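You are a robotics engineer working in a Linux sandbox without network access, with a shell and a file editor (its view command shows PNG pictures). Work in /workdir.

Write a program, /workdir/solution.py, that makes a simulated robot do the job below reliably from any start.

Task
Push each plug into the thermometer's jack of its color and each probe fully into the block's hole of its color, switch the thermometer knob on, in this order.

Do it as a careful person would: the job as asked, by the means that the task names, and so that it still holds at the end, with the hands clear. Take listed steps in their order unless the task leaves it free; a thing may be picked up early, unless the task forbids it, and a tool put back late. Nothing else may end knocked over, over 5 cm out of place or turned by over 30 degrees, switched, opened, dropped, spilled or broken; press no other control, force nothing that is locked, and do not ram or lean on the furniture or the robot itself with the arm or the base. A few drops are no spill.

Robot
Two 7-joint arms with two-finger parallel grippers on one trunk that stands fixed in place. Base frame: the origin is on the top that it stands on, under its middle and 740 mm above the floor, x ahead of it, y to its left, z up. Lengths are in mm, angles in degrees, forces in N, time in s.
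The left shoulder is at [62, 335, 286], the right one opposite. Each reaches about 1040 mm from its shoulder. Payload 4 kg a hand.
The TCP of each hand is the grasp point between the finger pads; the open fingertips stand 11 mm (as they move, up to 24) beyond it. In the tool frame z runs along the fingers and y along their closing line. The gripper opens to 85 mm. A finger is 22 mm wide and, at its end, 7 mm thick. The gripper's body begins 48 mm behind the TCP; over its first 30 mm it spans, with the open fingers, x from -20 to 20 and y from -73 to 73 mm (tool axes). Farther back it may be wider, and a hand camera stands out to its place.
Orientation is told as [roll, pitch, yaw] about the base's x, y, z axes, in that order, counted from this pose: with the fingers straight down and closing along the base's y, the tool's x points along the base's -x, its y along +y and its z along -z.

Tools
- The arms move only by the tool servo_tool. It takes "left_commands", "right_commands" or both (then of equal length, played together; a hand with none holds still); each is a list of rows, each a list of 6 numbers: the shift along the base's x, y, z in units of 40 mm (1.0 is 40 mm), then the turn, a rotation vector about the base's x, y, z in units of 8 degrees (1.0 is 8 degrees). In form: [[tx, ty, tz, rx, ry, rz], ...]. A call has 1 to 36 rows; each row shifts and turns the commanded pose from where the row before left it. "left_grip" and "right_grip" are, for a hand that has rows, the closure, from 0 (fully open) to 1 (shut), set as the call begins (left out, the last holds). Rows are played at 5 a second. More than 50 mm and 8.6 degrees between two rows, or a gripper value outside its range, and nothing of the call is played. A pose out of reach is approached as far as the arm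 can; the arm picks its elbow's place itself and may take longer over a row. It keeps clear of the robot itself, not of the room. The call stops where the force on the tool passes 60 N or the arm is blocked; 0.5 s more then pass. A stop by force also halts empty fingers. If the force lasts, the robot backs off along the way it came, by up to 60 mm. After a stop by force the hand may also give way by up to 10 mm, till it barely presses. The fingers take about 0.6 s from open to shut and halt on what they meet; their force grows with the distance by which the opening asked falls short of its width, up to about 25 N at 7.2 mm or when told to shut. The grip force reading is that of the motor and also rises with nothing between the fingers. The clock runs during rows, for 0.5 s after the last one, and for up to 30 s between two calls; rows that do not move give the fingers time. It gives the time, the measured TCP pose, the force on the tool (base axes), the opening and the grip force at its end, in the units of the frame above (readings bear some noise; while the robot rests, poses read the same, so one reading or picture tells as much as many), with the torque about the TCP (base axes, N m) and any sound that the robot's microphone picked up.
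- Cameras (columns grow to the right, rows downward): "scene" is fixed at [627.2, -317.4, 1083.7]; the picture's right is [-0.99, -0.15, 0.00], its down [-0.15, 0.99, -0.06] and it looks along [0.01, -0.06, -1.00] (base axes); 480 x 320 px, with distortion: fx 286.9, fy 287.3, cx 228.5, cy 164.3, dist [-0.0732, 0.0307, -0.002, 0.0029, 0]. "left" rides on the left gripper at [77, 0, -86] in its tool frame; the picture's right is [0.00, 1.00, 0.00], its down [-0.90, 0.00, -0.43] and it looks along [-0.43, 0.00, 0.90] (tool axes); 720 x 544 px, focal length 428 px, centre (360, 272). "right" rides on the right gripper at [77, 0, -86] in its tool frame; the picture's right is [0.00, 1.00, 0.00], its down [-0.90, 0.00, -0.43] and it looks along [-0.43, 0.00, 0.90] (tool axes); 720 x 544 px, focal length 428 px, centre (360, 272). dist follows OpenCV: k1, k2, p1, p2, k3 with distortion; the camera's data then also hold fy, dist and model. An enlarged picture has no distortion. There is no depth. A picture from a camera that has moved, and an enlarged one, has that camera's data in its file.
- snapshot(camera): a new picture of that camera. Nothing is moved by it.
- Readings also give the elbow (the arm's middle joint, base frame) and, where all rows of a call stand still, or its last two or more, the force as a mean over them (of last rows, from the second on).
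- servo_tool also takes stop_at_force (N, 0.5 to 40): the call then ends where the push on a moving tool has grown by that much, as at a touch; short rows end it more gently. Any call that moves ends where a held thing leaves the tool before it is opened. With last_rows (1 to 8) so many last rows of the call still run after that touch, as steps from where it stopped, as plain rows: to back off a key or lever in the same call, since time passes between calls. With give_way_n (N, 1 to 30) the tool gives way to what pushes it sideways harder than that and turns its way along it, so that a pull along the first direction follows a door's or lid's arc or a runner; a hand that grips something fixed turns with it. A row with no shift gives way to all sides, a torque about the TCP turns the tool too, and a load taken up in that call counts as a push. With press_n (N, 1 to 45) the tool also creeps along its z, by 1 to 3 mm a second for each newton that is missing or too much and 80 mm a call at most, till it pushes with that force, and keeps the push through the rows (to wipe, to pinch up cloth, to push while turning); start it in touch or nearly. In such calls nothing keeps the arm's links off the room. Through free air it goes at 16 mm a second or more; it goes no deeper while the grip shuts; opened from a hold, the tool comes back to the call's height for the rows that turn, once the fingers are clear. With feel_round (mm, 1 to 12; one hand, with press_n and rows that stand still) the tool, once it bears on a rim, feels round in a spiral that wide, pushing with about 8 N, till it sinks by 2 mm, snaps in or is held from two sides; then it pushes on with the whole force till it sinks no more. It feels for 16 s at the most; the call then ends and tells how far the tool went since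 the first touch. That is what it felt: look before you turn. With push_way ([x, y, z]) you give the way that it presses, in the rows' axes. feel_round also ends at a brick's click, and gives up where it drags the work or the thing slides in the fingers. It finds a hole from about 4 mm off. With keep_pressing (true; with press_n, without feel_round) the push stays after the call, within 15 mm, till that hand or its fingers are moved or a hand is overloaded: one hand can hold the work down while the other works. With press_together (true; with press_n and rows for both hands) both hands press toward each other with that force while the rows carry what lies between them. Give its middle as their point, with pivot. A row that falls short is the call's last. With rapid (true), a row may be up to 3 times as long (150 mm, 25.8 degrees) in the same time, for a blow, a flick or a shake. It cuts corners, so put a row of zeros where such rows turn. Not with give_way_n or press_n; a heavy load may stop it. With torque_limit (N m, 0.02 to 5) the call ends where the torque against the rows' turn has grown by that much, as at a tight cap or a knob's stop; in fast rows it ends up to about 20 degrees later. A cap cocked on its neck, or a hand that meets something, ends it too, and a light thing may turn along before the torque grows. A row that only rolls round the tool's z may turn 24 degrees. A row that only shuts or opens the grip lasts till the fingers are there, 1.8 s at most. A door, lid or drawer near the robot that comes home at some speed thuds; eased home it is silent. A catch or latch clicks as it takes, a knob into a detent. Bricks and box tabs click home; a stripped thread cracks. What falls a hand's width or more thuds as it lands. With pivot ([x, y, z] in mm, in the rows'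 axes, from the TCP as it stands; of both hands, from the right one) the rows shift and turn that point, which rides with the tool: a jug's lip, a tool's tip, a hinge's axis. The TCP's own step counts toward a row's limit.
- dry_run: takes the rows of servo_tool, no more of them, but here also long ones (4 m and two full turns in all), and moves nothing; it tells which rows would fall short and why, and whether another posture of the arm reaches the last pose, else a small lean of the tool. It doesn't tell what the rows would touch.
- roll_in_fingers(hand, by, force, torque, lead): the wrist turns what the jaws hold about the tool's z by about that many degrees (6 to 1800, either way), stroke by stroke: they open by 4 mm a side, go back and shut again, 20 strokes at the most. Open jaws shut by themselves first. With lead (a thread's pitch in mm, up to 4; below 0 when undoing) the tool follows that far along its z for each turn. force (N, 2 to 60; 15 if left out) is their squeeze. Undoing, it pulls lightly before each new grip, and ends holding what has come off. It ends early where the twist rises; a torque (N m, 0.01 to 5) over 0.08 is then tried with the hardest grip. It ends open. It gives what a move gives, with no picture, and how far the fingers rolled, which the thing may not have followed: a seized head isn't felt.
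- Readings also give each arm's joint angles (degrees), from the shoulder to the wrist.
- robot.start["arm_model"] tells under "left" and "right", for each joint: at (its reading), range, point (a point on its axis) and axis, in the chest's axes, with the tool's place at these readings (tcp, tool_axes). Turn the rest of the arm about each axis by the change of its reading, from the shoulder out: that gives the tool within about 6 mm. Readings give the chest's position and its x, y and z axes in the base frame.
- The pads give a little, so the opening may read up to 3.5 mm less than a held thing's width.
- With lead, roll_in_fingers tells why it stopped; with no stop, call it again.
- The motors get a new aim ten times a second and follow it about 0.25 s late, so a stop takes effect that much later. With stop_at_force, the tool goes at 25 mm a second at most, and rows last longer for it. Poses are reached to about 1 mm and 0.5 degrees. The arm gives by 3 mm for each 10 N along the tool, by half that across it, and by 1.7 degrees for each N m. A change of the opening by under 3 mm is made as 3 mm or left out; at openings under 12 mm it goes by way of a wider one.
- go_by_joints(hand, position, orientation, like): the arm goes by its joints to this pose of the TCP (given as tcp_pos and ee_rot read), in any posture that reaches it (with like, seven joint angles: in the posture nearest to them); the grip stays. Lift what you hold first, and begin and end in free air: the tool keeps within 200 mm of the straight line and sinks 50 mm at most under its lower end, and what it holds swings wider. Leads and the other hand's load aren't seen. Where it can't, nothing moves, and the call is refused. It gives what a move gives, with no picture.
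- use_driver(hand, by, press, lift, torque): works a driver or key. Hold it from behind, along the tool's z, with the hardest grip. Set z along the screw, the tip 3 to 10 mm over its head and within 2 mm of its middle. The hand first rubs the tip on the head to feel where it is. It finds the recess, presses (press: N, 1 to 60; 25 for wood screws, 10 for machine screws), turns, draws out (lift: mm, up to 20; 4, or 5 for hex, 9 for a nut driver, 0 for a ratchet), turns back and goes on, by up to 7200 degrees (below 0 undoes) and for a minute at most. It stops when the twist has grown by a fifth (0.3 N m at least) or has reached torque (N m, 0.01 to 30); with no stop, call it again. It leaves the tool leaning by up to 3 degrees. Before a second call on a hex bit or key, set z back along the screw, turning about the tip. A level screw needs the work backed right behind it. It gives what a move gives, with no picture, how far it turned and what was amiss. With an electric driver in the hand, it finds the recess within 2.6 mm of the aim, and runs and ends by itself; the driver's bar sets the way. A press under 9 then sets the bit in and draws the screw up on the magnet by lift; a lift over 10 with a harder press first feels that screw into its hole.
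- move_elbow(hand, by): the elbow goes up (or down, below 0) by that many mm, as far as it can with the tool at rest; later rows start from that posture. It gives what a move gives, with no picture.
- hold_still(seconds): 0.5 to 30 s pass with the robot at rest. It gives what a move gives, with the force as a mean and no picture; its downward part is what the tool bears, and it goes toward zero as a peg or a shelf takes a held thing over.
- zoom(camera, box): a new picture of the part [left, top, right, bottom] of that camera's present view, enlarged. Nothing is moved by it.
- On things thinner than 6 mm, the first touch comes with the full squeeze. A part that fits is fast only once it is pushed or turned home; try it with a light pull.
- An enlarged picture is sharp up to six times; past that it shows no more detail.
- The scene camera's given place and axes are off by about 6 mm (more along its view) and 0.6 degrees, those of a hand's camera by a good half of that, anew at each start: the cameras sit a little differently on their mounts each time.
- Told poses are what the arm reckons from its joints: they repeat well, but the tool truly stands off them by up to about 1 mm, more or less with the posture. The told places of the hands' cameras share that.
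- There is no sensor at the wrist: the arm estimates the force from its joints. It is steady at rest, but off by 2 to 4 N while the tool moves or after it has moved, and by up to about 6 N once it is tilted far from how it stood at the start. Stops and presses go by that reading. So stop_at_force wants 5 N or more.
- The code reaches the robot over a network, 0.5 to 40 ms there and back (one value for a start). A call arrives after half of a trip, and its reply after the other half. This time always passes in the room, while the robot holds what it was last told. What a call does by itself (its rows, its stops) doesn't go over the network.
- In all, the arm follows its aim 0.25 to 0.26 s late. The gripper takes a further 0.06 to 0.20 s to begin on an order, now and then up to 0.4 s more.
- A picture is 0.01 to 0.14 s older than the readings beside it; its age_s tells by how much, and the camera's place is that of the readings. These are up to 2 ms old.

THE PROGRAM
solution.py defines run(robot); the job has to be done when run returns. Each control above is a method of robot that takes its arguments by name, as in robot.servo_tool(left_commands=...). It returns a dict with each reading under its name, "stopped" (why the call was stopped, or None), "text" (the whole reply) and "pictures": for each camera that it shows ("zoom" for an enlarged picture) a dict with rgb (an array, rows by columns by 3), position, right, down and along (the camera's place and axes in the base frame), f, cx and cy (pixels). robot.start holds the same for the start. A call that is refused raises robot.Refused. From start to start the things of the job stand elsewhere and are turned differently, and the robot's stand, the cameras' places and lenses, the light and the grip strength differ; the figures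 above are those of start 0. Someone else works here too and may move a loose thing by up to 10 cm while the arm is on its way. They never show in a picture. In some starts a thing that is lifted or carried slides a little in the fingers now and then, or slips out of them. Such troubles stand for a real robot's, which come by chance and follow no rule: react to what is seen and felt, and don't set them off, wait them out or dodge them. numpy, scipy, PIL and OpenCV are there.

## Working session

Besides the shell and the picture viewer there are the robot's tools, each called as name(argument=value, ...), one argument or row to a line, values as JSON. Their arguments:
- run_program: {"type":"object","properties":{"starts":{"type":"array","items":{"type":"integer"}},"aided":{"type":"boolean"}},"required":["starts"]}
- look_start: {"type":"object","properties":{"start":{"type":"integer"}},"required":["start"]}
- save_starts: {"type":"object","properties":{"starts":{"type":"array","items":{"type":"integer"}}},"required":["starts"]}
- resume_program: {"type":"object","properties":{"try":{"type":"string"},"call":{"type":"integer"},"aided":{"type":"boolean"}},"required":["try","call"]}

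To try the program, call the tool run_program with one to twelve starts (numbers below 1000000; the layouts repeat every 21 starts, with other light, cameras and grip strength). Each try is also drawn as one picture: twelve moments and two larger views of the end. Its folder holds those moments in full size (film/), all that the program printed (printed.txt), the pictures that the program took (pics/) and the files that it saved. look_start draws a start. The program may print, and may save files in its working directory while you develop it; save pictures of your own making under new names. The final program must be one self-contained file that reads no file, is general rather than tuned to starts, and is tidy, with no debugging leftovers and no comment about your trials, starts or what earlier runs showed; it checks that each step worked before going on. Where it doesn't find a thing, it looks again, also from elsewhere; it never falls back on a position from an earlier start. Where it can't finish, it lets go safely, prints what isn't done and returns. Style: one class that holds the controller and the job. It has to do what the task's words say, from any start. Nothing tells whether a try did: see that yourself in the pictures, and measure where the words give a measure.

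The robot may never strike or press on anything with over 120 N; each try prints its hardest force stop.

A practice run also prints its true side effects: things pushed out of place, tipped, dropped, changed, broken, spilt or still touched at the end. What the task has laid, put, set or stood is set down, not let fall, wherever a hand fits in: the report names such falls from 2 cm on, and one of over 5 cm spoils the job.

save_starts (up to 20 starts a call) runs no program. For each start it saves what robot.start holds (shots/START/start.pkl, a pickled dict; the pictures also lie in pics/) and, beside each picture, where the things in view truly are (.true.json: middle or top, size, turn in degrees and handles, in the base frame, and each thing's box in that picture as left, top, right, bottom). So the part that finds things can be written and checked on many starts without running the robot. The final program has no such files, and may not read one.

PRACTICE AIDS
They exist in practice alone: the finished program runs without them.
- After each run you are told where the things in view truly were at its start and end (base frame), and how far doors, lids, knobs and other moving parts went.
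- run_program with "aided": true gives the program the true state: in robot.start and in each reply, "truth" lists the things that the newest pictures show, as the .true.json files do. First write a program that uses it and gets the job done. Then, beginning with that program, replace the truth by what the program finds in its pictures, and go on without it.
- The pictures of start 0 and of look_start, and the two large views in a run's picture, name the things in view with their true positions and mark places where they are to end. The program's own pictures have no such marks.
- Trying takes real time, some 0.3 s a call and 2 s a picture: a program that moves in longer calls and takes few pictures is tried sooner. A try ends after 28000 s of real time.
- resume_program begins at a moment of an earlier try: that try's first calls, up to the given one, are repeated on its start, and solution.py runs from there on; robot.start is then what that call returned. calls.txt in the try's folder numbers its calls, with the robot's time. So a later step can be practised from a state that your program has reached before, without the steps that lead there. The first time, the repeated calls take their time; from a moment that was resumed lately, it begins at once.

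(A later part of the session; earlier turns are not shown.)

```bash
cd /workdir && cat src/a_head.py src/a2_init.py src/b_geom.py src/d_move.py
```

```text
"""Plugs five leads into a thermometer, stands their probes in a block and switches it on.

The right arm does the work and finds everything with its hand camera. A plug or probe (a
"part") is gripped from above with the hand leaning toward its cord, so that it can be stood
upright with the hand clear of the work. A part that lies out of reach for that grip is first
fetched and laid down in front of the thermometer. Lengths are in mm and angles in degrees.
"""
from contextlib import suppress
from itertools import product
from types import SimpleNamespace as Record

import cv2
import numpy as np
from scipy.optimize import least_squares
from scipy.spatial.transform import Rotation

UP = np.array([0.0, 0.0, 1.0])


class ThermometerJob:
    # Each colour's hue, its tolerance and its vividness, in log-chroma.
    COLOURS = {"red": (8, 26, 0.62), "yellow": (265, 32, 0.42), "green": (200, 36, 0.50),
               "blue": (132, 28, 0.40), "purple": (70, 32, 0.50)}
    # Blurred against wood, these colours pass through grey and lose so many pixels at an edge.
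    THINNING = {"blue": 0.7}
    # The parts: radius and half length of the body, and length of the pin or needle.
    PARTS = {"plug": Record(radius=6.0, half=14.0, pin=14.0),
             "probe": Record(radius=7.0, half=20.0, pin=70.0)}
    # Thermometer and block: height, and reach in front of and behind the row of sockets.
    RACKS = {"plug": Record(top=34.0, front=84.0, back=20.0),
             "probe": Record(top=80.0, front=30.0, back=30.0)}
    RACK_HALF, SOCKET_STEP, DISC_RADIUS = 115.0, 42.0, 14.0
    KNOB_PLACE, KNOB_TOP = (78.0, -52.0), 53.0
    TABLE_DEPTH = 425.0
    # How far apart a lead's ends may be with its cord slack, and how high the parts are carried.
    SLACK_REACH, CARRY_HEIGHT = 270.0, {"plug": 110.0, "probe": 190.0}
    CAMERA = np.array([77.0, 0.0, -86.0])
    # A part that sticks in its socket is rocked through these tilts: away from the hand, and sideways.
    ROCKING = ((1.5, 0), (4, 0), (7, 0), (2, 2.5), (2, -2.5), (-2, 0), (-5, 0), (1.5, 0))

    class Setback(Exception):
        """A step did not work out and has to be tried afresh."""

    def __init__(self, robot):
        self.robot = robot
        model = robot.start["arm_model"]["right"]
        joints = np.array(model["point"] + [model["tcp"]]) + robot.start["chest position"]
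        self.shoulder = np.array([*joints[0, :2], joints[1, 2]])
        self.upper, self.fore, self.hand = np.linalg.norm(np.diff(joints[1::2], axis=0), axis=1)
        self.mount = np.zeros(6)
        self.table, self.overview = None, []
        self.held, self.held_width, self.source, self.snapped = None, 0.0, None, False
        self.racks, self.loose, self.seated, self.missed = {}, {}, set(), []
        self.read(robot.start)

    # ------------------------------------------------------------------ geometry

    @staticmethod
    def unit(vector):
        return vector / np.linalg.norm(vector, axis=-1, keepdims=True)

    @staticmethod
    def heading(angle):
        angle = np.radians(angle)
        return np.stack([np.cos(angle), np.sin(angle), np.zeros_like(angle)], -1)

    @staticmethod
    def bearing(vector):
        return float(np.degrees(np.arctan2(vector[1], vector[0])))

    @staticmethod
    def wrap(angle):
        return (angle + 180) % 360 - 180

    @staticmethod
    def turn(axis, angle):
        return Rotation.from_rotvec(np.radians(angle) * np.asarray(axis, float)).as_matrix()

    @staticmethod
    def angle_between(a, b):
        return float(np.degrees(np.arctan2(np.linalg.norm(np.cross(a, b)), a @ b)))

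    @staticmethod
    def leaning(axis, side, lean):
        """Tool axes for a hand on `side` of a rod, leaning toward `axis`, its camera's side."""
        cos, sin = np.cos(np.radians(lean)), np.sin(np.radians(lean))
        x, z = axis * cos - side * sin, -side * cos - axis * sin
        return np.stack([x, np.cross(z, x), z], 1)

    def on_rack(self, rack, along, behind=0.0):
        """A point of a rack's top, measured from the middle of its row of sockets."""
        return rack.centre + along * self.heading(rack.yaw) + behind * self.heading(rack.yaw + 90)

    def socket(self, rack, colour):
        return self.on_rack(rack, (rack.order.index(colour) - 2) * self.SOCKET_STEP)

    # ------------------------------------------------------------------ reach and clearance

    def posture(self, pose, spare=0.0):
        """Joint angles for a pose with the forearm unrolled; None near a limit or singularity."""
        tcp, axes = pose
        line = tcp - self.hand * axes[:, 2] - self.shoulder
        reach = np.linalg.norm(line)
        if not 300 < reach < self.upper + self.fore - 9 - spare:
            return None
        at_shoulder, at_wrist = (np.degrees(np.arccos((a * a + reach ** 2 - b * b) / (2 * a * reach)))
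                                 for a, b in ((self.upper, self.fore), (self.fore, self.upper)))
        bend = self.angle_between(line, axes[:, 2]) - at_wrist
        if not -40 < bend < 112 - spare / 2:
            return None
        hinge = self.unit(np.cross(line, axes[:, 2]))
        arm = self.turn(hinge, -at_shoulder) @ line / reach
        roll = np.degrees(np.arctan2(axes[:, 0] @ hinge, -axes[:, 1] @ hinge))
        if abs(roll) > 160 - spare or arm[2] < -0.2:
            return None
        swing = self.bearing(arm)
        twist = np.degrees(np.arctan2(hinge @ np.cross(self.heading(swing + 90), arm),
                                      hinge @ self.heading(swing + 90)))
        return np.array([swing, self.angle_between(arm, UP), twist, at_shoulder + at_wrist, 0, bend, roll])

    def strain(self, pose):
        """A cost for poses close to the shoulder or with a straight wrist, where the arm writhes."""
        joints = self.posture(pose)
        return 1.5 * max(0, joints[3] - 108) + 0.5 * max(0, 10 - joints[5])

    def hand_balls(self, opening):
        """Balls (x, y, z, radius in the tool frame) that cover the fingers, and the rest."""
        tip, half = self.finger_reach(opening), opening / 2
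        fingers = [(x, side * (half + 3.5), tip - z, 4.5)
                   for x, side, z in product((-7, 0, 7), (-1, 1), (4, 12, 20, 28))]
        body = [(0, side * y, z, radius) for side in (-1, 1) for y, z, radius in (
            (half + 9, tip - 32, 12), (half + 17, tip - 54, 14), (half / 2 + 38, -55, 15),
            (52, -74, 17), (24, -68, 21), (0, -68, 21))]
        body += [(x, y, z, 6) for x, y, z in product((75, 93), (-9, 9), (-106, -84))]
        body += [(58, y, -148, 26) for y in (-26, 0, 26)]
        body += [(-42, y, z, 15) for y, z in product((-10, 10), (-97, -120))]
        body += [(0, 0, -z, 46) for z in range(125, 330, 40)]
        return np.array(fingers, float), np.array(body, float)

    def rod_distance(self, points, part):
        """How far points are from a part's surface."""
        size = self.PARTS[part.kind]
        offset = points - part.centre
        along = offset @ part.axis
        return np.min([np.linalg.norm(offset - np.clip(along, low, high)[:, None] * part.axis, axis=1) - radius
                       for low, high, radius in ((3 - size.half, size.half, size.radius),
                                                 (-size.half - size.pin, size.half + 10, 2.2))], 0)

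    def clearance(self, pose, balls, table=True):
        """The least gap between balls on the tool and the table, wall, racks and seated parts."""
        points = pose[0] + balls[:, :3] @ pose[1].T
        gaps = [points[:, 2] if table else np.full(len(points), np.inf)]
        if self.table:
            inward = (points - self.table.front) @ self.table.inward
            gaps.append(self.TABLE_DEPTH - inward)
            # Nothing is known of the room beside the table, so the arm does not stretch out there.
            gaps.append(np.maximum(inward + 110, 735 - np.linalg.norm((points - self.shoulder)[:, :2], axis=1)))
        boxes = [(self.on_rack(rack, 0, (rack.back - rack.front) / 2), rack.yaw, self.RACK_HALF,
                  (rack.back + rack.front) / 2, rack.top) for rack in self.racks.values()]
        if "plug" in self.racks:
            meter = self.racks["plug"]
            boxes.append((self.on_rack(meter, *self.KNOB_PLACE), meter.yaw, 8, 15, self.KNOB_TOP))
        for centre, yaw, length, width, top in boxes:
            local = np.abs((points - centre) @ self.turn(UP, yaw)) - (length, width, 0)
            local[:, 2] = points[:, 2] - top
            gaps.append(np.linalg.norm(np.maximum(local, 0), axis=1) + np.minimum(local.max(1), 0))
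        gaps += [self.rod_distance(points, self.seated_part(*name)) for name in self.seated]
        return float((np.min(gaps, 0) - balls[:, 3]).min())

    @staticmethod
    def between(start, end, about, step, turn=7.5):
        """Poses from after `start` up to `end` that carry the tool's point `about` straight."""
        first, last = (tcp + axes @ about for tcp, axes in (start, end))
        spin = Rotation.from_matrix(end[1] @ start[1].T).as_rotvec(degrees=True)
        length = np.linalg.norm(last - first) + np.radians(np.linalg.norm(spin)) * np.linalg.norm(about)
        count = int(max(1, np.ceil(length / step), np.ceil(np.linalg.norm(spin) / turn)))
        shares = np.arange(1, count + 1) / count
        turned = Rotation.from_rotvec(np.outer(shares, spin), degrees=True).as_matrix() @ start[1]
        return [(first + share * (last - first) - axes @ about, axes) for share, axes in zip(shares, turned)]

    def drawn_in(self, poses, about, centre, limit):
        """The poses, shifted level so that the tool's point `about` strays no farther from
        `centre` than `limit`, or than it is in the first or last of them."""
        offsets = [tcp + axes @ about - centre for tcp, axes in poses]
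        limit = max(limit, np.linalg.norm(offsets[0]), np.linalg.norm(offsets[-1]))
        excess = [np.linalg.norm(offset[:2]) - np.sqrt(max(limit ** 2 - offset[2] ** 2, 0)) for offset in offsets]
        return [(tcp - max(over, 0) * self.unit(offset * (1, 1, 0)), axes)
                for (tcp, axes), offset, over in zip(poses, offsets, excess)]

    def route(self, goal, height):
        """Poses that lead to the goal at `height` or as much above it as needed; None if none."""
        start, balls = (self.tcp, self.axes), np.vstack(self.hand_balls(self.opening))
        if self.held:
            size = self.PARTS[self.held.kind]
            rod = self.held.centre + np.outer(np.linspace(2 - size.half - size.pin, size.half, 9), self.held.axis)
            balls = np.vstack([balls, np.c_[rod, np.full(9, 3.0)]])
        margin = min(8.0, self.clearance(start, balls) - 1.5, self.clearance(goal, balls) - 1.5)
        middle = (start[0] + goal[0]) / 2
        outward = self.unit((middle - self.shoulder) * (1, 1, 0))
        upright = (self.shoulder * (1, 1, 0) + outward * min(540, (middle - self.shoulder) @ outward)
                   + middle[2] * UP, self.leaning(outward, UP, 0))
        for via, rise, draw in product(([], [upright]), (0, 30, 70, 120, 180), (0, 60)):
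            level = max(height, min(start[0][2], goal[0][2])) + rise
            stops = [start]
            for tcp, axes in [start] + via + [goal]:
                lift = max(level - tcp[2], 0)
                back = self.unit((self.shoulder - tcp) * (1, 1, 0)) * min(draw, lift / 2)
                stops.append((tcp + lift * UP + back, axes))
            stops.append(goal)
            poses = [start] + [pose for a, b in zip(stops, stops[1:]) if a[0] is not b[0]
                               for pose in self.between(a, b, np.zeros(3), 22 if self.held else 36)]
            poses = self.drawn_in(poses, -self.hand * UP, self.shoulder, self.upper + self.fore - 25)
            if self.held and (self.held.colour, "plug") in self.seated:
                poses = self.drawn_in(poses, self.held.centre + 30 * self.held.axis,
                                      self.socket(self.racks["plug"], self.held.colour) + 40 * UP, self.SLACK_REACH)
            poses = [pose for a, b in zip(poses, poses[1:]) for pose in self.between(a, b, np.zeros(3), 45, 8)]
            joints = [self.posture(pose) for pose in poses]
            wound = np.sum(self.wrap(np.diff([self.bearing(axes[:, 1]) for _, axes in poses])))
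            if (all(q is not None for q in joints[6:] + joints[-1:]) and not (self.held and abs(wound) > 190)
                    and np.all(np.abs(np.diff([q[6] for q in joints if q is not None])) < 60)
                    and all(self.clearance(pose, balls) >= margin for pose in poses)):
                return poses
        return None

    # ------------------------------------------------------------------ motion

    def read(self, reply):
        self.tcp = np.array(reply["right_tcp_pos"], float)
        self.axes = (Rotation.from_euler("xyz", reply["right_ee_rot"], degrees=True).as_matrix()
                     @ np.diag([-1.0, 1.0, -1.0]))
        self.opening, self.joints = reply["right_grip_width"], reply["right_joint angles"]
        self.force = np.array(reply["right_force"], float)
        return reply

    def play(self, poses, rest=0, **options):
        """Leads the tool through poses, then rests for some rows. Returns the last reply."""
        rows, (tcp, axes) = [], (self.tcp, self.axes)
        for pose in poses:
            spin = Rotation.from_matrix(pose[1] @ axes.T).as_rotvec(degrees=True)
            rows.append([*((pose[0] - tcp) / 40).tolist(), *(spin / 8).tolist()])
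            tcp, axes = pose
        rows += [[0.0] * 6] * rest
        for first in range(0, len(rows), 36):
            reply = self.read(self.robot.servo_tool(right_commands=rows[first:first + 36], **options))
            self.snapped |= "snap" in reply["text"]
            if reply["stopped"]:
                break
        return reply

    def move(self, pose, step=20.0, about=(0.0, 0.0, 0.0), **options):
        return self.play(self.between((self.tcp, self.axes), pose, np.array(about), step), **options)

    def shift(self, offset, step=20.0, **options):
        return self.move((self.tcp + offset, self.axes), step, **options)

    def settle(self, pose, about):
        """Moves to a pose and trims what the arm misses sideways at the tool's point `about`."""
        self.move(pose, about=about, rest=1)
        for _ in range(2):
            miss = (pose[0] + pose[1] @ about - self.tcp - self.axes @ about) * (1, 1, 0)
            if np.linalg.norm(miss) < 0.8:
                break
            self.shift(miss, rest=1)

    def open_to(self, width):
        return self.play([], rest=3, right_grip=float(np.clip(1 - width / 85, 0, 1)))

    def ease_off(self):
        """Takes back a press, which otherwise outlasts its call."""
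        self.play([], rest=6, press_n=4, push_way=[0, 0, -1])

    def lower(self, depth, early):
        """Lowers the hand till it touches something. True if it did.

        The force reading can jump as the arm sets off, so a touch in the first `early` mm
        only counts when it comes again.
        """
        top = self.tcp[2]
        for _ in range(3):
            touched = self.shift((top - depth - self.tcp[2]) * UP, 3, stop_at_force=6)["stopped"]
            if not touched or top - self.tcp[2] > early:
                break
        return bool(touched)

    def travel(self, goal, height=0.0):
        """Goes to a pose by a clear route."""
        for _ in range(3):
            poses = self.route(goal, height)
            if poses:
                self.play(poses, rest=1)
                self.check_hold()
                if np.linalg.norm(self.tcp - goal[0]) < 5 and np.trace(self.axes.T @ goal[1]) > 2.997:
                    return
            self.unwind(self.tcp * (1, 1, 0) + max(self.tcp[2], 190) * UP, self.axes)
        raise self.Setback("the hand does not get where it is sent")

    def unwind(self, tcp, axes):
        """Lifts the hand and takes it to a pose, or near it, with the arm in its usual posture."""
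        self.shift(max(0, 190 - self.tcp[2]) * UP)
        angles = Rotation.from_matrix(axes @ np.diag([-1.0, 1.0, -1.0])).as_euler("xyz", degrees=True)
        for draw in (0, 60, 120):
            place = tcp + draw * self.unit((self.shoulder - tcp) * (1, 1, 0))
            joints = self.posture((place, axes))
            if joints is None:
                continue
            for like in (joints.tolist(), self.joints):
                with suppress(self.robot.Refused):
                    self.read(self.robot.go_by_joints(hand="right", position=place.tolist(),
                                                      orientation=angles.tolist(), like=like))
                    return

    def go_home(self):
        """Takes the empty hand up and back over the table's edge, with the elbow overhead."""
        outward = self.unit((self.racks["plug"].centre - self.shoulder) * (1, 1, 0))
        home = self.shoulder + 390 * outward + 50 * UP, self.leaning(outward, UP, 0)
        with suppress(self.Setback):
            self.travel(home, self.safe_height())
        if np.abs(self.posture(home) - self.joints).max() > 60:
            self.unwind(*home)

    def check_hold(self):
        if self.held and self.opening < 0.6 * self.held_width:
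            raise self.Setback("it slipped from the fingers")

    # ------------------------------------------------------------------ looking about

    def look(self):
        return self.view_of(self.robot.snapshot(camera="right")["pictures"]["right"])

    def safe_height(self):
        """How high the empty hand travels to pass over the cords of what is seated."""
        return max([120.0] + [self.RACKS[kind].top + 150 for _, kind in self.seated])

    def look_at(self, target, distance, tilt=12.0, swing=0.0):
        """Takes a picture of a place from about that distance, tilt and swing round it."""
        home = self.table.yaw - 90 if self.table else self.bearing(self.shoulder - target)
        balls = np.vstack(self.hand_balls(self.opening))
        choices = product((0, 40, 90, 160), (0, -12, 12, 24), (0, -25, 25, -50, 50, -75))
        for farther, steeper, aside in sorted(choices, key=lambda c: c[0] / 3 + abs(c[1]) + abs(c[2]) / 3):
            side, slant = self.heading(home + swing + aside), np.radians(tilt + steeper)
            axes = self.leaning(UP, side, 74.5 - tilt - steeper)
            camera = target + (distance + farther) * (UP * np.cos(slant) + side * np.sin(slant))
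            pose = camera - axes @ self.CAMERA, axes
            if (self.posture(pose, 10) is not None and self.clearance(pose, balls) > 30
                    and self.route(pose, self.safe_height())):
                self.travel(pose, self.safe_height())
                return self.look()
        raise self.Setback("no place to look from")

    def update_racks(self, view):
        """Measures anew the racks that the view shows, and returns their kinds."""
        seen = set()
        for kind, rack in self.racks.items():
            for half in (10, 130):
                found = self.find_rack(view, kind, rack.centre, half, rack)
                found = found and self.refine_rack(view, found)
                if found:
                    self.racks[kind] = found
                    seen.add(kind)
                    break
        return seen

    def survey(self):
        """Finds the thermometer, the block and the table, and calibrates the hand camera."""
        for direction in (5, -20, 30, 5):
            target = (self.shoulder + 520 * self.heading(direction)) * (1, 1, 0)
            view = self.look_at(target, 520, 10 if direction else 25)
            racks = {kind: self.find_rack(view, kind, target, 320) for kind in self.RACKS}
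            table = all(racks.values()) and self.find_table(view, racks["plug"])
            if table:
                break
        else:
            raise self.Setback("the thermometer and the block are not to be seen")
        self.racks, self.table = racks, table
        views, sightings = [view], [(view, rack) for rack in racks.values()]
        for distance, tilt, swing in ((300, 15, 0), (300, 8, 45), (280, 25, -60), (240, 42, 0)):
            views.append(self.look_at(sum(rack.centre for rack in self.racks.values()) / 2, distance, tilt, swing))
            sightings += [(views[-1], self.racks[kind]) for kind in self.update_racks(views[-1])]
        mount, error = self.calibrate(sightings)
        if error > 1.2:
            raise self.Setback("the pictures of the sockets do not agree")
        self.mount = mount
        for view in views:
            view.origin, view.axes = self.mounted(view, mount)
        self.update_racks(views[1])
        self.table = self.find_table(views[0], self.racks["plug"]) or self.table

    def note_parts(self, view, colours):
        """Remembers where the view shows loose parts, and returns the names of those."""
        found = {}
        for colour in colours:
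            for part in reversed(self.find_parts(view, colour)):
                found[colour, part.kind] = part
        self.loose.update(found)
        return set(found)

    def table_point(self, along, inward):
        """A point of the table, measured along it from the thermometer and in from its edge."""
        middle = (self.racks["plug"].centre - self.table.front) @ self.table.along
        return self.table.front + (middle + along) * self.table.along + inward * self.table.inward

    def sweep(self, wanted):
        """Looks over the table, part by part, till all the wanted parts have been seen."""
        self.loose, self.overview = {}, []
        if self.joints[1] < -20:
            self.go_home()
        for along, inward, distance, tilt, swing in ((-90, 190, 460, 8, 0), (230, 180, 430, 15, -30),
                                                     (0, 230, 380, 0, 0), (-200, 200, 380, 15, 40),
                                                     (380, 220, 400, 20, -45), (0, 80, 380, 25, 0)):
            view = self.look_at(self.table_point(along, inward), distance, tilt, swing)
            self.update_racks(view)
            self.note_parts(view, self.COLOURS)
            self.overview.append(view)
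            if set(wanted) <= set(self.loose):
                break
```

```bash
cd /workdir && cat src/e_job.py src/z_dev.py src/x_order.py
```

```text
    # ------------------------------------------------------------------ gripping

    def grip(self, part, lean, twist, slide, roll=0):
        """A grip from above, with the pads' lowest corner just clear of what the part lies on.

        The hand leans toward the cord, is twisted about the vertical and rolled about the part.
        It grips at `slide` from the middle of the body, which may be out on the pin.
        """
        size = self.PARTS[part.kind]
        side = self.unit(UP - part.axis * part.axis[2])
        along = self.turn(side, twist) @ part.axis
        axes = self.leaning(along, self.turn(along, roll) @ side, lean)
        skew = np.radians(abs(self.wrap(2 * twist)) / 2)
        width = 2 * size.radius if slide > -size.half - 8 else 4.0
        opening = width / np.cos(skew) + 20 * np.tan(skew) + (7 if roll else 11)
        cos, sin = np.cos(np.radians(lean)), np.sin(np.radians(lean))
        x = np.clip(lean / 6, -6, 6) if abs(lean) < 50 else np.sign(lean) * 7.5
        depth = size.radius - 0.7 - (opening / 2 + 6) * np.tan(np.radians(abs(roll)))
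        point = np.array([x, 0, 24 + (11 * abs(sin) - x * sin - depth) / cos])
        return Record(lean=lean, twist=twist, slide=slide, roll=roll, point=point, width=width, opening=opening,
                      pose=(part.centre + slide * part.axis - axes @ point, axes))

    def in_tool(self, part, pose):
        return Record(colour=part.colour, kind=part.kind, centre=(part.centre - pose[0]) @ pose[1],
                      axis=part.axis @ pose[1])

    def in_room(self, part, pose):
        return Record(colour=part.colour, kind=part.kind, centre=pose[0] + pose[1] @ part.centre,
                      axis=pose[1] @ part.axis)

    def grip_risk(self, part, grip, views, spare=3):
        """What the fingers would meet besides the part: other parts, and cords in the views."""
        fingers, body = self.hand_balls(grip.opening)
        above = grip.pose[0] + 55 * UP, grip.pose[1]
        if (self.posture(grip.pose, 2 * spare) is None or self.posture(above, 2 * spare) is None
                or self.clearance(grip.pose, body) < 1 + spare
                or self.clearance((grip.pose[0] + spare * UP, grip.pose[1]), fingers, False) < spare - 2):
            return None
        points = grip.pose[0] + fingers[:, :3] @ grip.pose[1].T
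        risk = self.strain(grip.pose)
        risk += sum(25 for spot in self.missed if np.linalg.norm(part.centre + grip.slide * part.axis - spot) < 5)
        risk += sum(8 * max(0, 6 - self.rod_distance(points, other).min())
                    for name, other in self.loose.items() if name != (part.colour, part.kind))
        for view in views:
            closing = grip.pose[1][:, 1]
            ground = (part.centre + grip.slide * part.axis - 3 * UP
                      + np.linspace(-1, 1, 25)[:, None, None] * closing * (grip.opening / 2 + 8)
                      + np.linspace(-9, 9, 9)[None, :, None] * np.cross(closing, UP))
            rays = self.unit(ground - view.origin).reshape(-1, 3)
            beside = self.outside(view.origin, rays, part) > 2
            risk += 250 / len(views) * np.mean([self.sample(view, mask, ground).ravel() * (beside | (name != part.colour))
                                   for name, mask in view.masks.items()]) * len(view.masks)
        return risk

    def choose_grip(self, part, view, final):
        """The best grip for seating a part (`final`) or for merely moving it; None if none."""
        if final:
            slides = (6, 3) if part.kind == "plug" else (7, 0, 12, -7)
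            options = [(abs(lean - 33) * 0.8 + abs(twist) * 0.7 + abs(slide - slides[0]) * 0.6, lean, twist, slide)
                       for lean, twist, slide in product((33, 28, 38, 23), (0, -10, 10, -20, 20), slides)]
        else:
            slides = (0, 6, -6) if part.kind == "plug" else (0, -9, 9, -35, -48, -62)
            options = [(abs(lean) * 0.15 + abs(twist) * 0.6 + abs(slide) * 0.4 + abs(roll) * 2 + flip / 20,
                        lean, twist + flip, slide, roll)
                       for lean, twist, slide, flip, roll in product(
                           (0, -20, 20, -35, 35, -45, -55, 50), (0, -15, 15, -28, 28, -40, 40, -50, 50),
                           slides, (0, 180), (0, -12, 12))
                       if not roll or abs(twist) < 20 and slide > -10]
        best = None
        for cost, *option in sorted(options):
            if best and cost >= best.cost:
                break
            grip = self.grip(part, *option)
            risk = self.grip_risk(part, grip, [view])
            if risk is not None and (best is None or cost + risk < best.cost):
                best, grip.cost = grip, cost + risk
        return best

    def inspect(self, name):
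        """A close look at a loose part where it was last seen; it is sought if it has gone."""
        for _ in range(3):
            if name not in self.loose:
                self.sweep([name])
            if name in self.loose:
                view = self.look_at(self.loose[name].centre, 250, 8)
                self.update_racks(view)
                if name in self.note_parts(view, self.COLOURS):
                    return self.loose[name], view
                del self.loose[name]
        raise self.Setback("it is not to be seen")

    def hover(self, part, view, grip):
        """Goes over a part and checks its place from there. Returns the part as it then appears."""
        self.open_to(max(grip.opening, 45))
        self.travel((grip.pose[0] + 55 * UP, grip.pose[1]), self.safe_height())
        views = [view, self.look()]
        found = self.fit_lying(views, part, True)
        if found.misfit > 0.4:
            raise self.Setback("it no longer lies where it was seen")
        if found.centre[2] < part.centre[2] + 1.5 and abs(found.axis[2]) < 0.12:
            found = self.fit_lying(views, part, False)
        return found

    def pick(self, part, grip):
        """Grips a part from just above it and lifts it."""
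        self.open_to(grip.opening)
        self.settle((grip.pose[0] + 16 * UP, grip.pose[1]), grip.point)
        if self.lower(19, 8):
            self.shift(0.7 * UP)
        self.play([], rest=4, right_grip=1.0)
        if not grip.width - 2 < self.opening < grip.width + 1.2:
            self.missed.append(part.centre + grip.slide * part.axis)
            self.open_to(grip.opening)
            self.shift(-55 * self.axes[:, 2])
            raise self.Setback("the fingers did not close on it alone")
        straight = self.grip(part, grip.lean, 180 * round(grip.twist / 180), grip.slide, grip.roll)
        self.held = self.in_tool(part, (straight.pose[0] + self.tcp - grip.pose[0], straight.pose[1]))
        self.held.centre[1], self.held_width = 0.0, grip.width
        self.source = part.centre + 60 * part.axis
        self.loose.pop((part.colour, part.kind), None)
        self.shift(45 * UP, 12)
        self.check_hold()

    def take(self, name, for_seating):
        """Finds a part and picks it up. Returns whether the grip serves for seating it,
        or None where it cannot be gripped."""
        part, view = self.inspect(name)
        for _ in range(3):
            final = for_seating and self.choose_grip(part, view, True)
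            grip = final or self.choose_grip(part, view, False)
            if grip is None:
                return None
            seen, part = part, self.hover(part, view, grip)
            grip = self.grip(part, grip.lean, grip.twist, grip.slide, grip.roll)
            if np.linalg.norm(part.centre - seen.centre) < 6 and self.grip_risk(part, grip, [], 0) is not None:
                self.pick(part, grip)
                return bool(final)
        raise self.Setback("it lies otherwise than it seemed")

    def laying(self, part):
        """The grip in which the hand lays what it holds as `part`, as nearly as it can lean."""
        flipped = self.held.axis[0] < 0
        lean = np.degrees(np.arcsin(self.held.axis[2])) * (1 if flipped else -1)
        grip = self.grip(part, np.clip(lean, -55, 45), 180 * flipped, 0)
        grip.slide = float((grip.point - self.held.centre) @ self.held.axis)
        return self.grip(part, grip.lean, grip.twist, grip.slide)

    def lay_down(self):
        """Lays the held part on a free spot before the thermometer, where it can be regripped."""
        size = self.PARTS[self.held.kind]
        now = self.in_room(self.held, (self.tcp, self.axes))
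        cord = self.bearing(self.source - self.table_point(0, 60))
        spots = []
        for along, inward, yaw in product(range(-200, 161, 20), range(50, 111, 15), range(-15, 196, 15)):
            part = Record(colour=now.colour, kind=now.kind, axis=self.heading(self.table.yaw + yaw),
                          centre=self.table_point(along, inward) + size.radius * UP)
            line = part.centre + np.outer(np.linspace(-size.half - size.pin, size.half + 35, 12), part.axis)
            edge = ((line - self.table.front) @ self.table.inward).min()
            if edge < 25 or any(self.within(rack, line, 22).any() for rack in self.racks.values()):
                continue
            crowd = sum(max(0, 35 - self.rod_distance(line, other).min()) for other in self.loose.values())
            spots.append((0.5 * abs(self.wrap(self.table.yaw + yaw - cord)) + 2 * crowd + max(0, 55 - edge)
                          + 0.12 * np.linalg.norm(part.centre - self.source), len(spots), part))
        best = None
        for cost, _, part in sorted(spots):
            if best and cost >= best[0]:
                break
            turned = [Record(**{**vars(part), "axis": self.turn(UP, angle) @ part.axis}) for angle in (-20, 0, 20)]
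            grips = [self.grip(other, 28, 0, 6) for other in turned] + [self.laying(part)]
            risks = [self.grip_risk(other, grip, self.overview) for other, grip in zip(turned + [part], grips)]
            if None in risks or best and cost + np.mean(risks) >= best[0]:
                continue
            above = grips[-1].pose[0] + 30 * UP, grips[-1].pose[1]
            if self.route(above, self.CARRY_HEIGHT[part.kind]):
                best = cost + np.mean(risks), part, above
        if best is None:
            raise self.Setback("there is no free spot to lay it down")
        _, part, above = best
        self.travel(above, self.CARRY_HEIGHT[part.kind])
        self.let_go(part)

    def let_go(self, part):
        """Lowers the held part on to the table, to lie as `part`, and draws the hand away."""
        height = self.in_room(self.held, (self.tcp, self.axes)).centre[2] - part.centre[2]
        self.lower(height + 6, height - 8)
        self.loose[part.colour, part.kind], self.held = part, None
        self.open_to(self.held_width + 14)
        self.shift(-30 * self.axes[:, 2] + 45 * UP)

    def tow(self, name):
        """Draws a lead whose one end is out of reach toward the robot by its other end."""
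        other = name[0], "plug" if name[1] == "probe" else "probe"
        if other in self.seated or self.take(other, False) is None:
            raise self.Setback("there is no way to grip it")
        self.lay_down()
        self.loose.pop(name, None)

    # ------------------------------------------------------------------ seating

    def tip(self, part):
        size = self.PARTS[part.kind]
        return part.centre - (size.half + size.pin) * part.axis

    def tip_height(self, hole):
        return (self.tcp + self.axes @ self.tip(self.held))[2] - hole[2]

    def upright(self, point, back):
        """The pose that stands the held part upright, tip at a point, with the hand toward `back`."""
        side = self.unit(np.cross((0, 1, 0), self.held.axis))
        axes = (np.stack([UP, back, np.cross(UP, back)], 1)
                @ np.stack([self.held.axis, side, np.cross(self.held.axis, side)]))
        return point - axes @ self.tip(self.held), axes

    def approach_side(self, hole):
        """The level direction from which the hand best comes to a socket."""
        balls = np.vstack(self.hand_balls(2 * self.PARTS[self.held.kind].radius + 12))
        options = []
        for swing in range(-40, 61, 10):
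            back = self.heading(self.racks[self.held.kind].yaw - 90 + swing)
            poses = [self.upright(hole + offset, back) for offset in
                     (-self.PARTS[self.held.kind].pin * UP, 30 * UP, 60 * UP + 60 * back)]
            gap = self.clearance((poses[0][0] + 2 * UP, poses[0][1]), balls)
            if gap > -3 and all(self.posture(pose, 10) is not None for pose in poses):
                options.append((abs(swing) + 12 * max(0, 3 - gap), swing, back))
        if not options:
            raise self.Setback("the hand cannot come to its socket")
        return min(options)[2]

    def aim(self):
        """Brings the held part's tip just over its socket, and returns the socket's place."""
        colour, kind = self.held.colour, self.held.kind
        for farther in (0, 50):
            hole = self.socket(self.racks[kind], colour)
            back = self.approach_side(hole)
            distance = (90 if kind == "plug" else 145) + farther
            self.travel(self.upright(hole + (55 + farther / 2) * UP + distance * back, back), self.CARRY_HEIGHT[kind])
            first = self.look()
            if kind in self.update_racks(first):
                break
        hole = self.socket(self.racks[kind], colour)
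        for _ in range(4):
            back = self.approach_side(hole)
            offset = 7 * np.cross(UP, back) + 5 * back if kind == "probe" else -4 * back
            self.travel(self.upright(hole + 24 * UP + offset, back), self.tcp[2])
            second = self.look()
            seen = self.find_hole(second, colour, hole)
            hole = hole if seen is None else seen
            before, part = self.tip(self.held), self.fit_held(first, second, hole)
            if part.misfit > 90:
                raise self.Setback("it does not sit well in the fingers")
            self.held = self.in_tool(part, second.tool)
            if np.linalg.norm(self.tip(self.held) - before) < 5:
                break
        self.move(self.upright(hole + 15 * UP, back), about=self.tip(self.held))
        if not self.lower(11, 6):
            self.settle(self.upright(hole + 4 * UP, back), self.tip(self.held))
        return hole

    def enter(self, hole):
        """Lowers the held part's tip and feels it into the hole. True if it went in."""
        height, inside = self.tip_height(hole), -3.5 if self.held.kind == "plug" else -6.5
        if not self.lower(height + 9, height - 3) or self.tip_height(hole) < inside:
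            return True
        rim = self.tcp[2]
        self.play([], rest=3, press_n=10, feel_round=4, push_way=[0, 0, -1])
        return self.tip_height(hole) < inside and rim - self.tcp[2] > 2.5

    def press_home(self, hole, force, unloaded):
        """Presses the held part down, yielding to side forces, and rocks it while it sticks."""
        pin, share = self.PARTS[self.held.kind].pin, 1.0 if self.held.kind == "plug" else 0.5
        if self.tip_height(hole) > 12 - pin:
            self.shift(-(self.tip_height(hole) + pin - 6) * UP, 4, stop_at_force=12)
        ahead = self.unit(self.axes[:, 2] * (1, 1, 0))
        tilts = [share * (pitch * np.cross(UP, ahead) + roll * ahead) for pitch, roll in self.ROCKING]
        rocked = np.zeros(3)
        for _ in range(16):
            spin = Rotation.from_rotvec(tilts[0] - rocked, degrees=True).as_matrix()
            give = np.clip((self.force - unloaded) * (0.4, 0.4, 0), -1.5, 1.5)
            pose, rocked, height = (hole + spin @ (self.tcp - hole) + give, spin @ self.axes), tilts[0], self.tcp[2]
            self.play(self.between((self.tcp, self.axes), pose, np.zeros(3), 2, 1.5), rest=5,
                      press_n=force + unloaded[2], push_way=[0, 0, -1])
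            if self.force[2] - unloaded[2] < 0.7 * force or self.snapped and height - self.tcp[2] > 2:
                continue
            if self.snapped or len(tilts) == 1 or self.tip_height(hole) < -pin - 4:
                break
            tilts.pop(0)
        self.ease_off()

    def release(self):
        """Lets go of a part in its socket and draws back. Returns how far it stands out, if seen."""
        name, self.held = (self.held.colour, self.held.kind), None
        self.seated.add(name)
        self.open_to(self.held_width + 13)
        self.shift(10 * UP)
        self.shift(-45 * self.axes[:, 2])
        view = self.look()
        self.update_racks(view)
        return self.standing_out(view, *name)

    def seat(self):
        """Stands the held part over its socket, pushes it home and lets go of it."""
        name = self.held.colour, self.held.kind
        for _ in range(3):
            hole, self.snapped, unloaded = self.aim(), False, self.force
            if self.enter(hole):
                self.press_home(hole, 16, unloaded)
                if self.snapped or self.standing_out(self.look(), *name) is not None:
                    break
            self.ease_off()
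            self.shift((28 - self.tip_height(hole)) * UP, 6)
            self.check_hold()
        else:
            raise self.Setback("it does not go in")
        for force in (19, 23, None):
            held, axes = self.held, self.axes
            home = self.tcp - (self.tip_height(hole) + self.PARTS[held.kind].pin) * UP
            out = self.release()
            print(*name, self.snapped, out, end="; ")
            if (out is None or out < 3) if self.snapped else (out is not None and out < 2):
                self.shift(-60 * self.axes[:, 2])
                return
            if out is None or force is None:
                break
            self.settle((home + out * UP, axes), np.zeros(3))
            unloaded = self.force
            self.play([], rest=4, right_grip=1.0)
            self.held = held
            self.press_home(hole, force, unloaded)
        self.seated.remove(name)
        self.shift(-60 * self.axes[:, 2])
        raise self.Setback("it does not go home")

    def install(self, name):
        """Seats one part, after laying it down in a better place where that is needed."""
        self.open_to(85)
        self.sweep([name])
        for _ in range(4):
            final = self.take(name, True)
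            if final:
                return self.seat()
            if final is None:
                self.tow(name)
            else:
                self.lay_down()
        raise self.Setback("it does not come to lie well")

    def recover(self):
        """After a setback, lays down what the hand still holds."""
        if self.held and self.opening > 0.6 * self.held_width:
            self.lay_down()
        self.held = None

    def install_all(self, names):
        """Seats the parts in turn. One that fails twice waits till the others are done."""
        for _ in range(3):
            for name, _ in product(names, range(2)):
                if name not in self.seated:
                    try:
                        self.install(name)
                    except self.Setback as trouble:
                        print(f"The {name[0]} {name[1]}: {trouble}.")
                        self.recover()
        if not self.seated.issuperset(names):
            raise self.Setback("a part could not be seated")

    def lead_order(self):
        """The colours, side by side and from the thermometer outward, so that no cord is drawn
        over a plug that still lies on the table."""
        meter = self.racks["plug"]
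        self.sweep([(colour, "plug") for colour in meter.order])
        along = {colour: (part.centre - meter.centre) @ self.table.along
                 for kind in ("probe", "plug") for (colour, other), part in self.loose.items() if other == kind}
        return sorted(meter.order, key=lambda colour: (along.get(colour, np.inf) > 0, abs(along.get(colour, np.inf))))

    # ------------------------------------------------------------------ the knob

    def find_knob(self):
        """The knob's top, and how far it is turned from ON, by the white mark on its bar."""
        meter = self.racks["plug"]
        view = self.look_at(self.on_rack(meter, *self.KNOB_PLACE), 230, 10)
        self.update_racks(view)
        meter = self.racks["plug"]
        top = self.on_rack(meter, *self.KNOB_PLACE) + (self.KNOB_TOP - meter.top) * UP
        centres = self.plane_grid(top, 3, 0.5).reshape(-1, 1, 3)
        best = (0.0,)
        for angle in range(-30, 121):
            along, across = self.heading(meter.yaw + angle), self.heading(meter.yaw + angle + 90)
            line = centres + np.outer(np.arange(3, 12.5), along)
            mark, left, right = (self.sample(view, view.shade, line + side * across) for side in (0, 3, -3))
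            contrast = np.minimum(mark - np.maximum(left, right), 1.5).mean(1)
            best = max(best, (contrast.max(), angle, *centres[contrast.argmax(), 0]))
        if best[0] < 0.3:
            raise self.Setback("the knob's mark is not to be seen")
        return top, best[1]

    def switch_on(self):
        """Turns the knob by its bar till its mark points at ON."""
        for _ in range(4):
            self.open_to(85)
            top, angle = self.find_knob()
            if abs(angle) < 10:
                return
            self.open_to(30)
            for flip in (0, 180):
                poses = [(top + 17 * UP, self.leaning(self.heading(self.racks["plug"].yaw + flip + now), UP, 0))
                         for now in (angle, -4)]
                if all(self.posture(pose, 10) is not None for pose in poses):
                    break
            self.travel((poses[0][0] + 45 * UP, poses[0][1]), self.safe_height())
            self.settle((poses[0][0] + 14 * UP, poses[0][1]), np.zeros(3))
            self.look()
            if not self.lower(14, 14):
                self.play([], rest=4, right_grip=1.0)
                self.play(self.between((self.tcp, self.axes), poses[1], np.zeros(3), 20, 4), torque_limit=0.5)
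                self.open_to(30)
            self.shift(70 * UP)
        raise self.Setback("the knob does not turn to ON")

    def run(self):
        self.robot.go_by_joints(hand="left", position=[150, 20, 420], orientation=[0, 0, -30],
                                like=[70, 0, 0, 100, 0, 80, 120])
        self.survey()
        order = self.lead_order()
        self.install_all([(colour, "plug") for colour in order])
        self.install_all([(colour, "probe") for colour in reversed(order)])
        self.switch_on()
        self.go_home()


def run(robot):
    ThermometerJob(robot).run()


# ---------------- dev wrapper
import time, functools, traceback, pickle
np.set_printoptions(precision=1, suppress=True, linewidth=220)
_U=np.array([1,-1,0])/2**.5;_V=np.array([1,1,0])/2**.5
def _uv(p): p=np.asarray(p,float); return np.array([p@_U,p@_V,p[2]])
_f=open('log.txt','w')
def LOG(*a): print(*a,file=_f,flush=True)
def _fmt(x):
    if isinstance(x,Record):
        d=vars(x)
        if 'axis' in d: return '<%s %s c=%s hd=%.0f sl=%.0f%s>'%(x.colour,x.kind,_uv(x.centre),ThermometerJob.wrap(ThermometerJob.bearing(x.axis)+45),np.degrees(np.arcsin(np.clip(x.axis[2],-1,1))),' m=%.2f'%x.misfit if 'misfit' in d else '')
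        if 'lean' in d: return '<grip %d %d %d r%d cost %.0f>'%(x.lean,x.twist,x.slide,x.roll,d.get('cost',-1))
        if 'rays' in d: return '<view %s>'%d.get('n')
        if 'order' in d: return '<rack %s %s %.1f>'%(x.kind,_uv(x.centre),x.yaw+45)
    if isinstance(x,(tuple,list)): return '('+','.join(map(_fmt,x))+')'
    if isinstance(x,np.ndarray) and x.shape==(3,): return str(_uv(x))
    if isinstance(x,float): return '%.2f'%x
    return str(x)
class _Robot:
    def __init__(s,r): s.r=r; s.n=0; s.start=r.start; s.Refused=r.Refused; s.truth={}
    def __getattr__(s,name):
        def call(**k):
            s.n+=1
            out=getattr(s.r,name)(**k)
            for t in out.get('truth') or []: s.truth[t['name']]=t
            if 'right_tcp_pos' in out:
                kk={a:(len(b) if 'commands' in a else round(b,2) if isinstance(b,float) else b) for a,b in k.items()}
                LOG('    #%d t=%.0f'%(s.n,out['t']),name[:5],*['%s=%s'%(a.replace('right_','')[:7],b) for a,b in kk.items()],_uv(out['right_tcp_pos']),'q',np.round(out['right_joint angles']).astype(int),'F',_uv(out.get('right_mean force',out['right_force'])),'w',out['right_grip_width'],(out['stopped'] or '')[:90],*[l for l in out['text'].split('\n') if 'heard' in l])
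            else: LOG('    #%d'%s.n,name,k.get('camera'))
            return out
        return call
def _wrap(name):
    f=getattr(ThermometerJob,name)
    @functools.wraps(f)
    def g(self,*a,**k):
        if name in _ENTER: LOG('>',name,_fmt(a))
        try: r=f(self,*a,**k)
        except ThermometerJob.Setback as e:
            if not hasattr(e,'logged'): LOG('!!',name,e); e.logged=1
            raise
        if name=='look':
            r.n=self.robot.n
            pickle.dump(dict(tcp=self.tcp,axes=self.axes,opening=self.opening,mount=self.mount,held=self.held,racks=dict(self.racks),seated=set(self.seated),table=self.table,truth=dict(self.robot.truth)),open('state_%03d.pkl'%r.n,'wb'))
        elif name in _EXIT:
            LOG('<',name,_fmt(r))
            p=r[0] if name=='inspect' else r
            if isinstance(p,Record) and hasattr(p,'axis'):
                t=self.robot.truth.get(p.colour+' '+p.kind)
                if t: LOG('  truth',_uv(t['centre']),'hd',t['yaw']+135,'tilt',t.get('tilt'),'err',_uv(p.centre-p.axis*(2 if p.kind=='plug' else 30)-t['centre']))
        if name=='survey': LOG('mount',self.mount,_fmt(list(self.racks.values())),self.table.yaw)
        if name=='sweep': LOG('loose',_fmt(list(self.loose.values())))
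        return r
    setattr(ThermometerJob,name,g)
_ENTER='survey sweep inspect hover pick lay_down seat install unwind switch_on tow go_home'.split()
_EXIT='inspect choose_grip fit_held calibrate find_hole standing_out find_knob enter hover lead_order'.split()
for _n in set(_ENTER+_EXIT+['look']):
    if hasattr(ThermometerJob,_n): _wrap(_n)
def run(robot):
    t=time.time()
    try: ThermometerJob(_Robot(robot)).run()
    except Exception as e: print('ENDED',repr(e)[:80]); LOG(traceback.format_exc())
    print('real %.0f s'%(time.time()-t))

_run0=ThermometerJob.run
def _run(self):
    _run0(self); self.look_at(self.table_point(0,230),330,10)
ThermometerJob.run=_run
```

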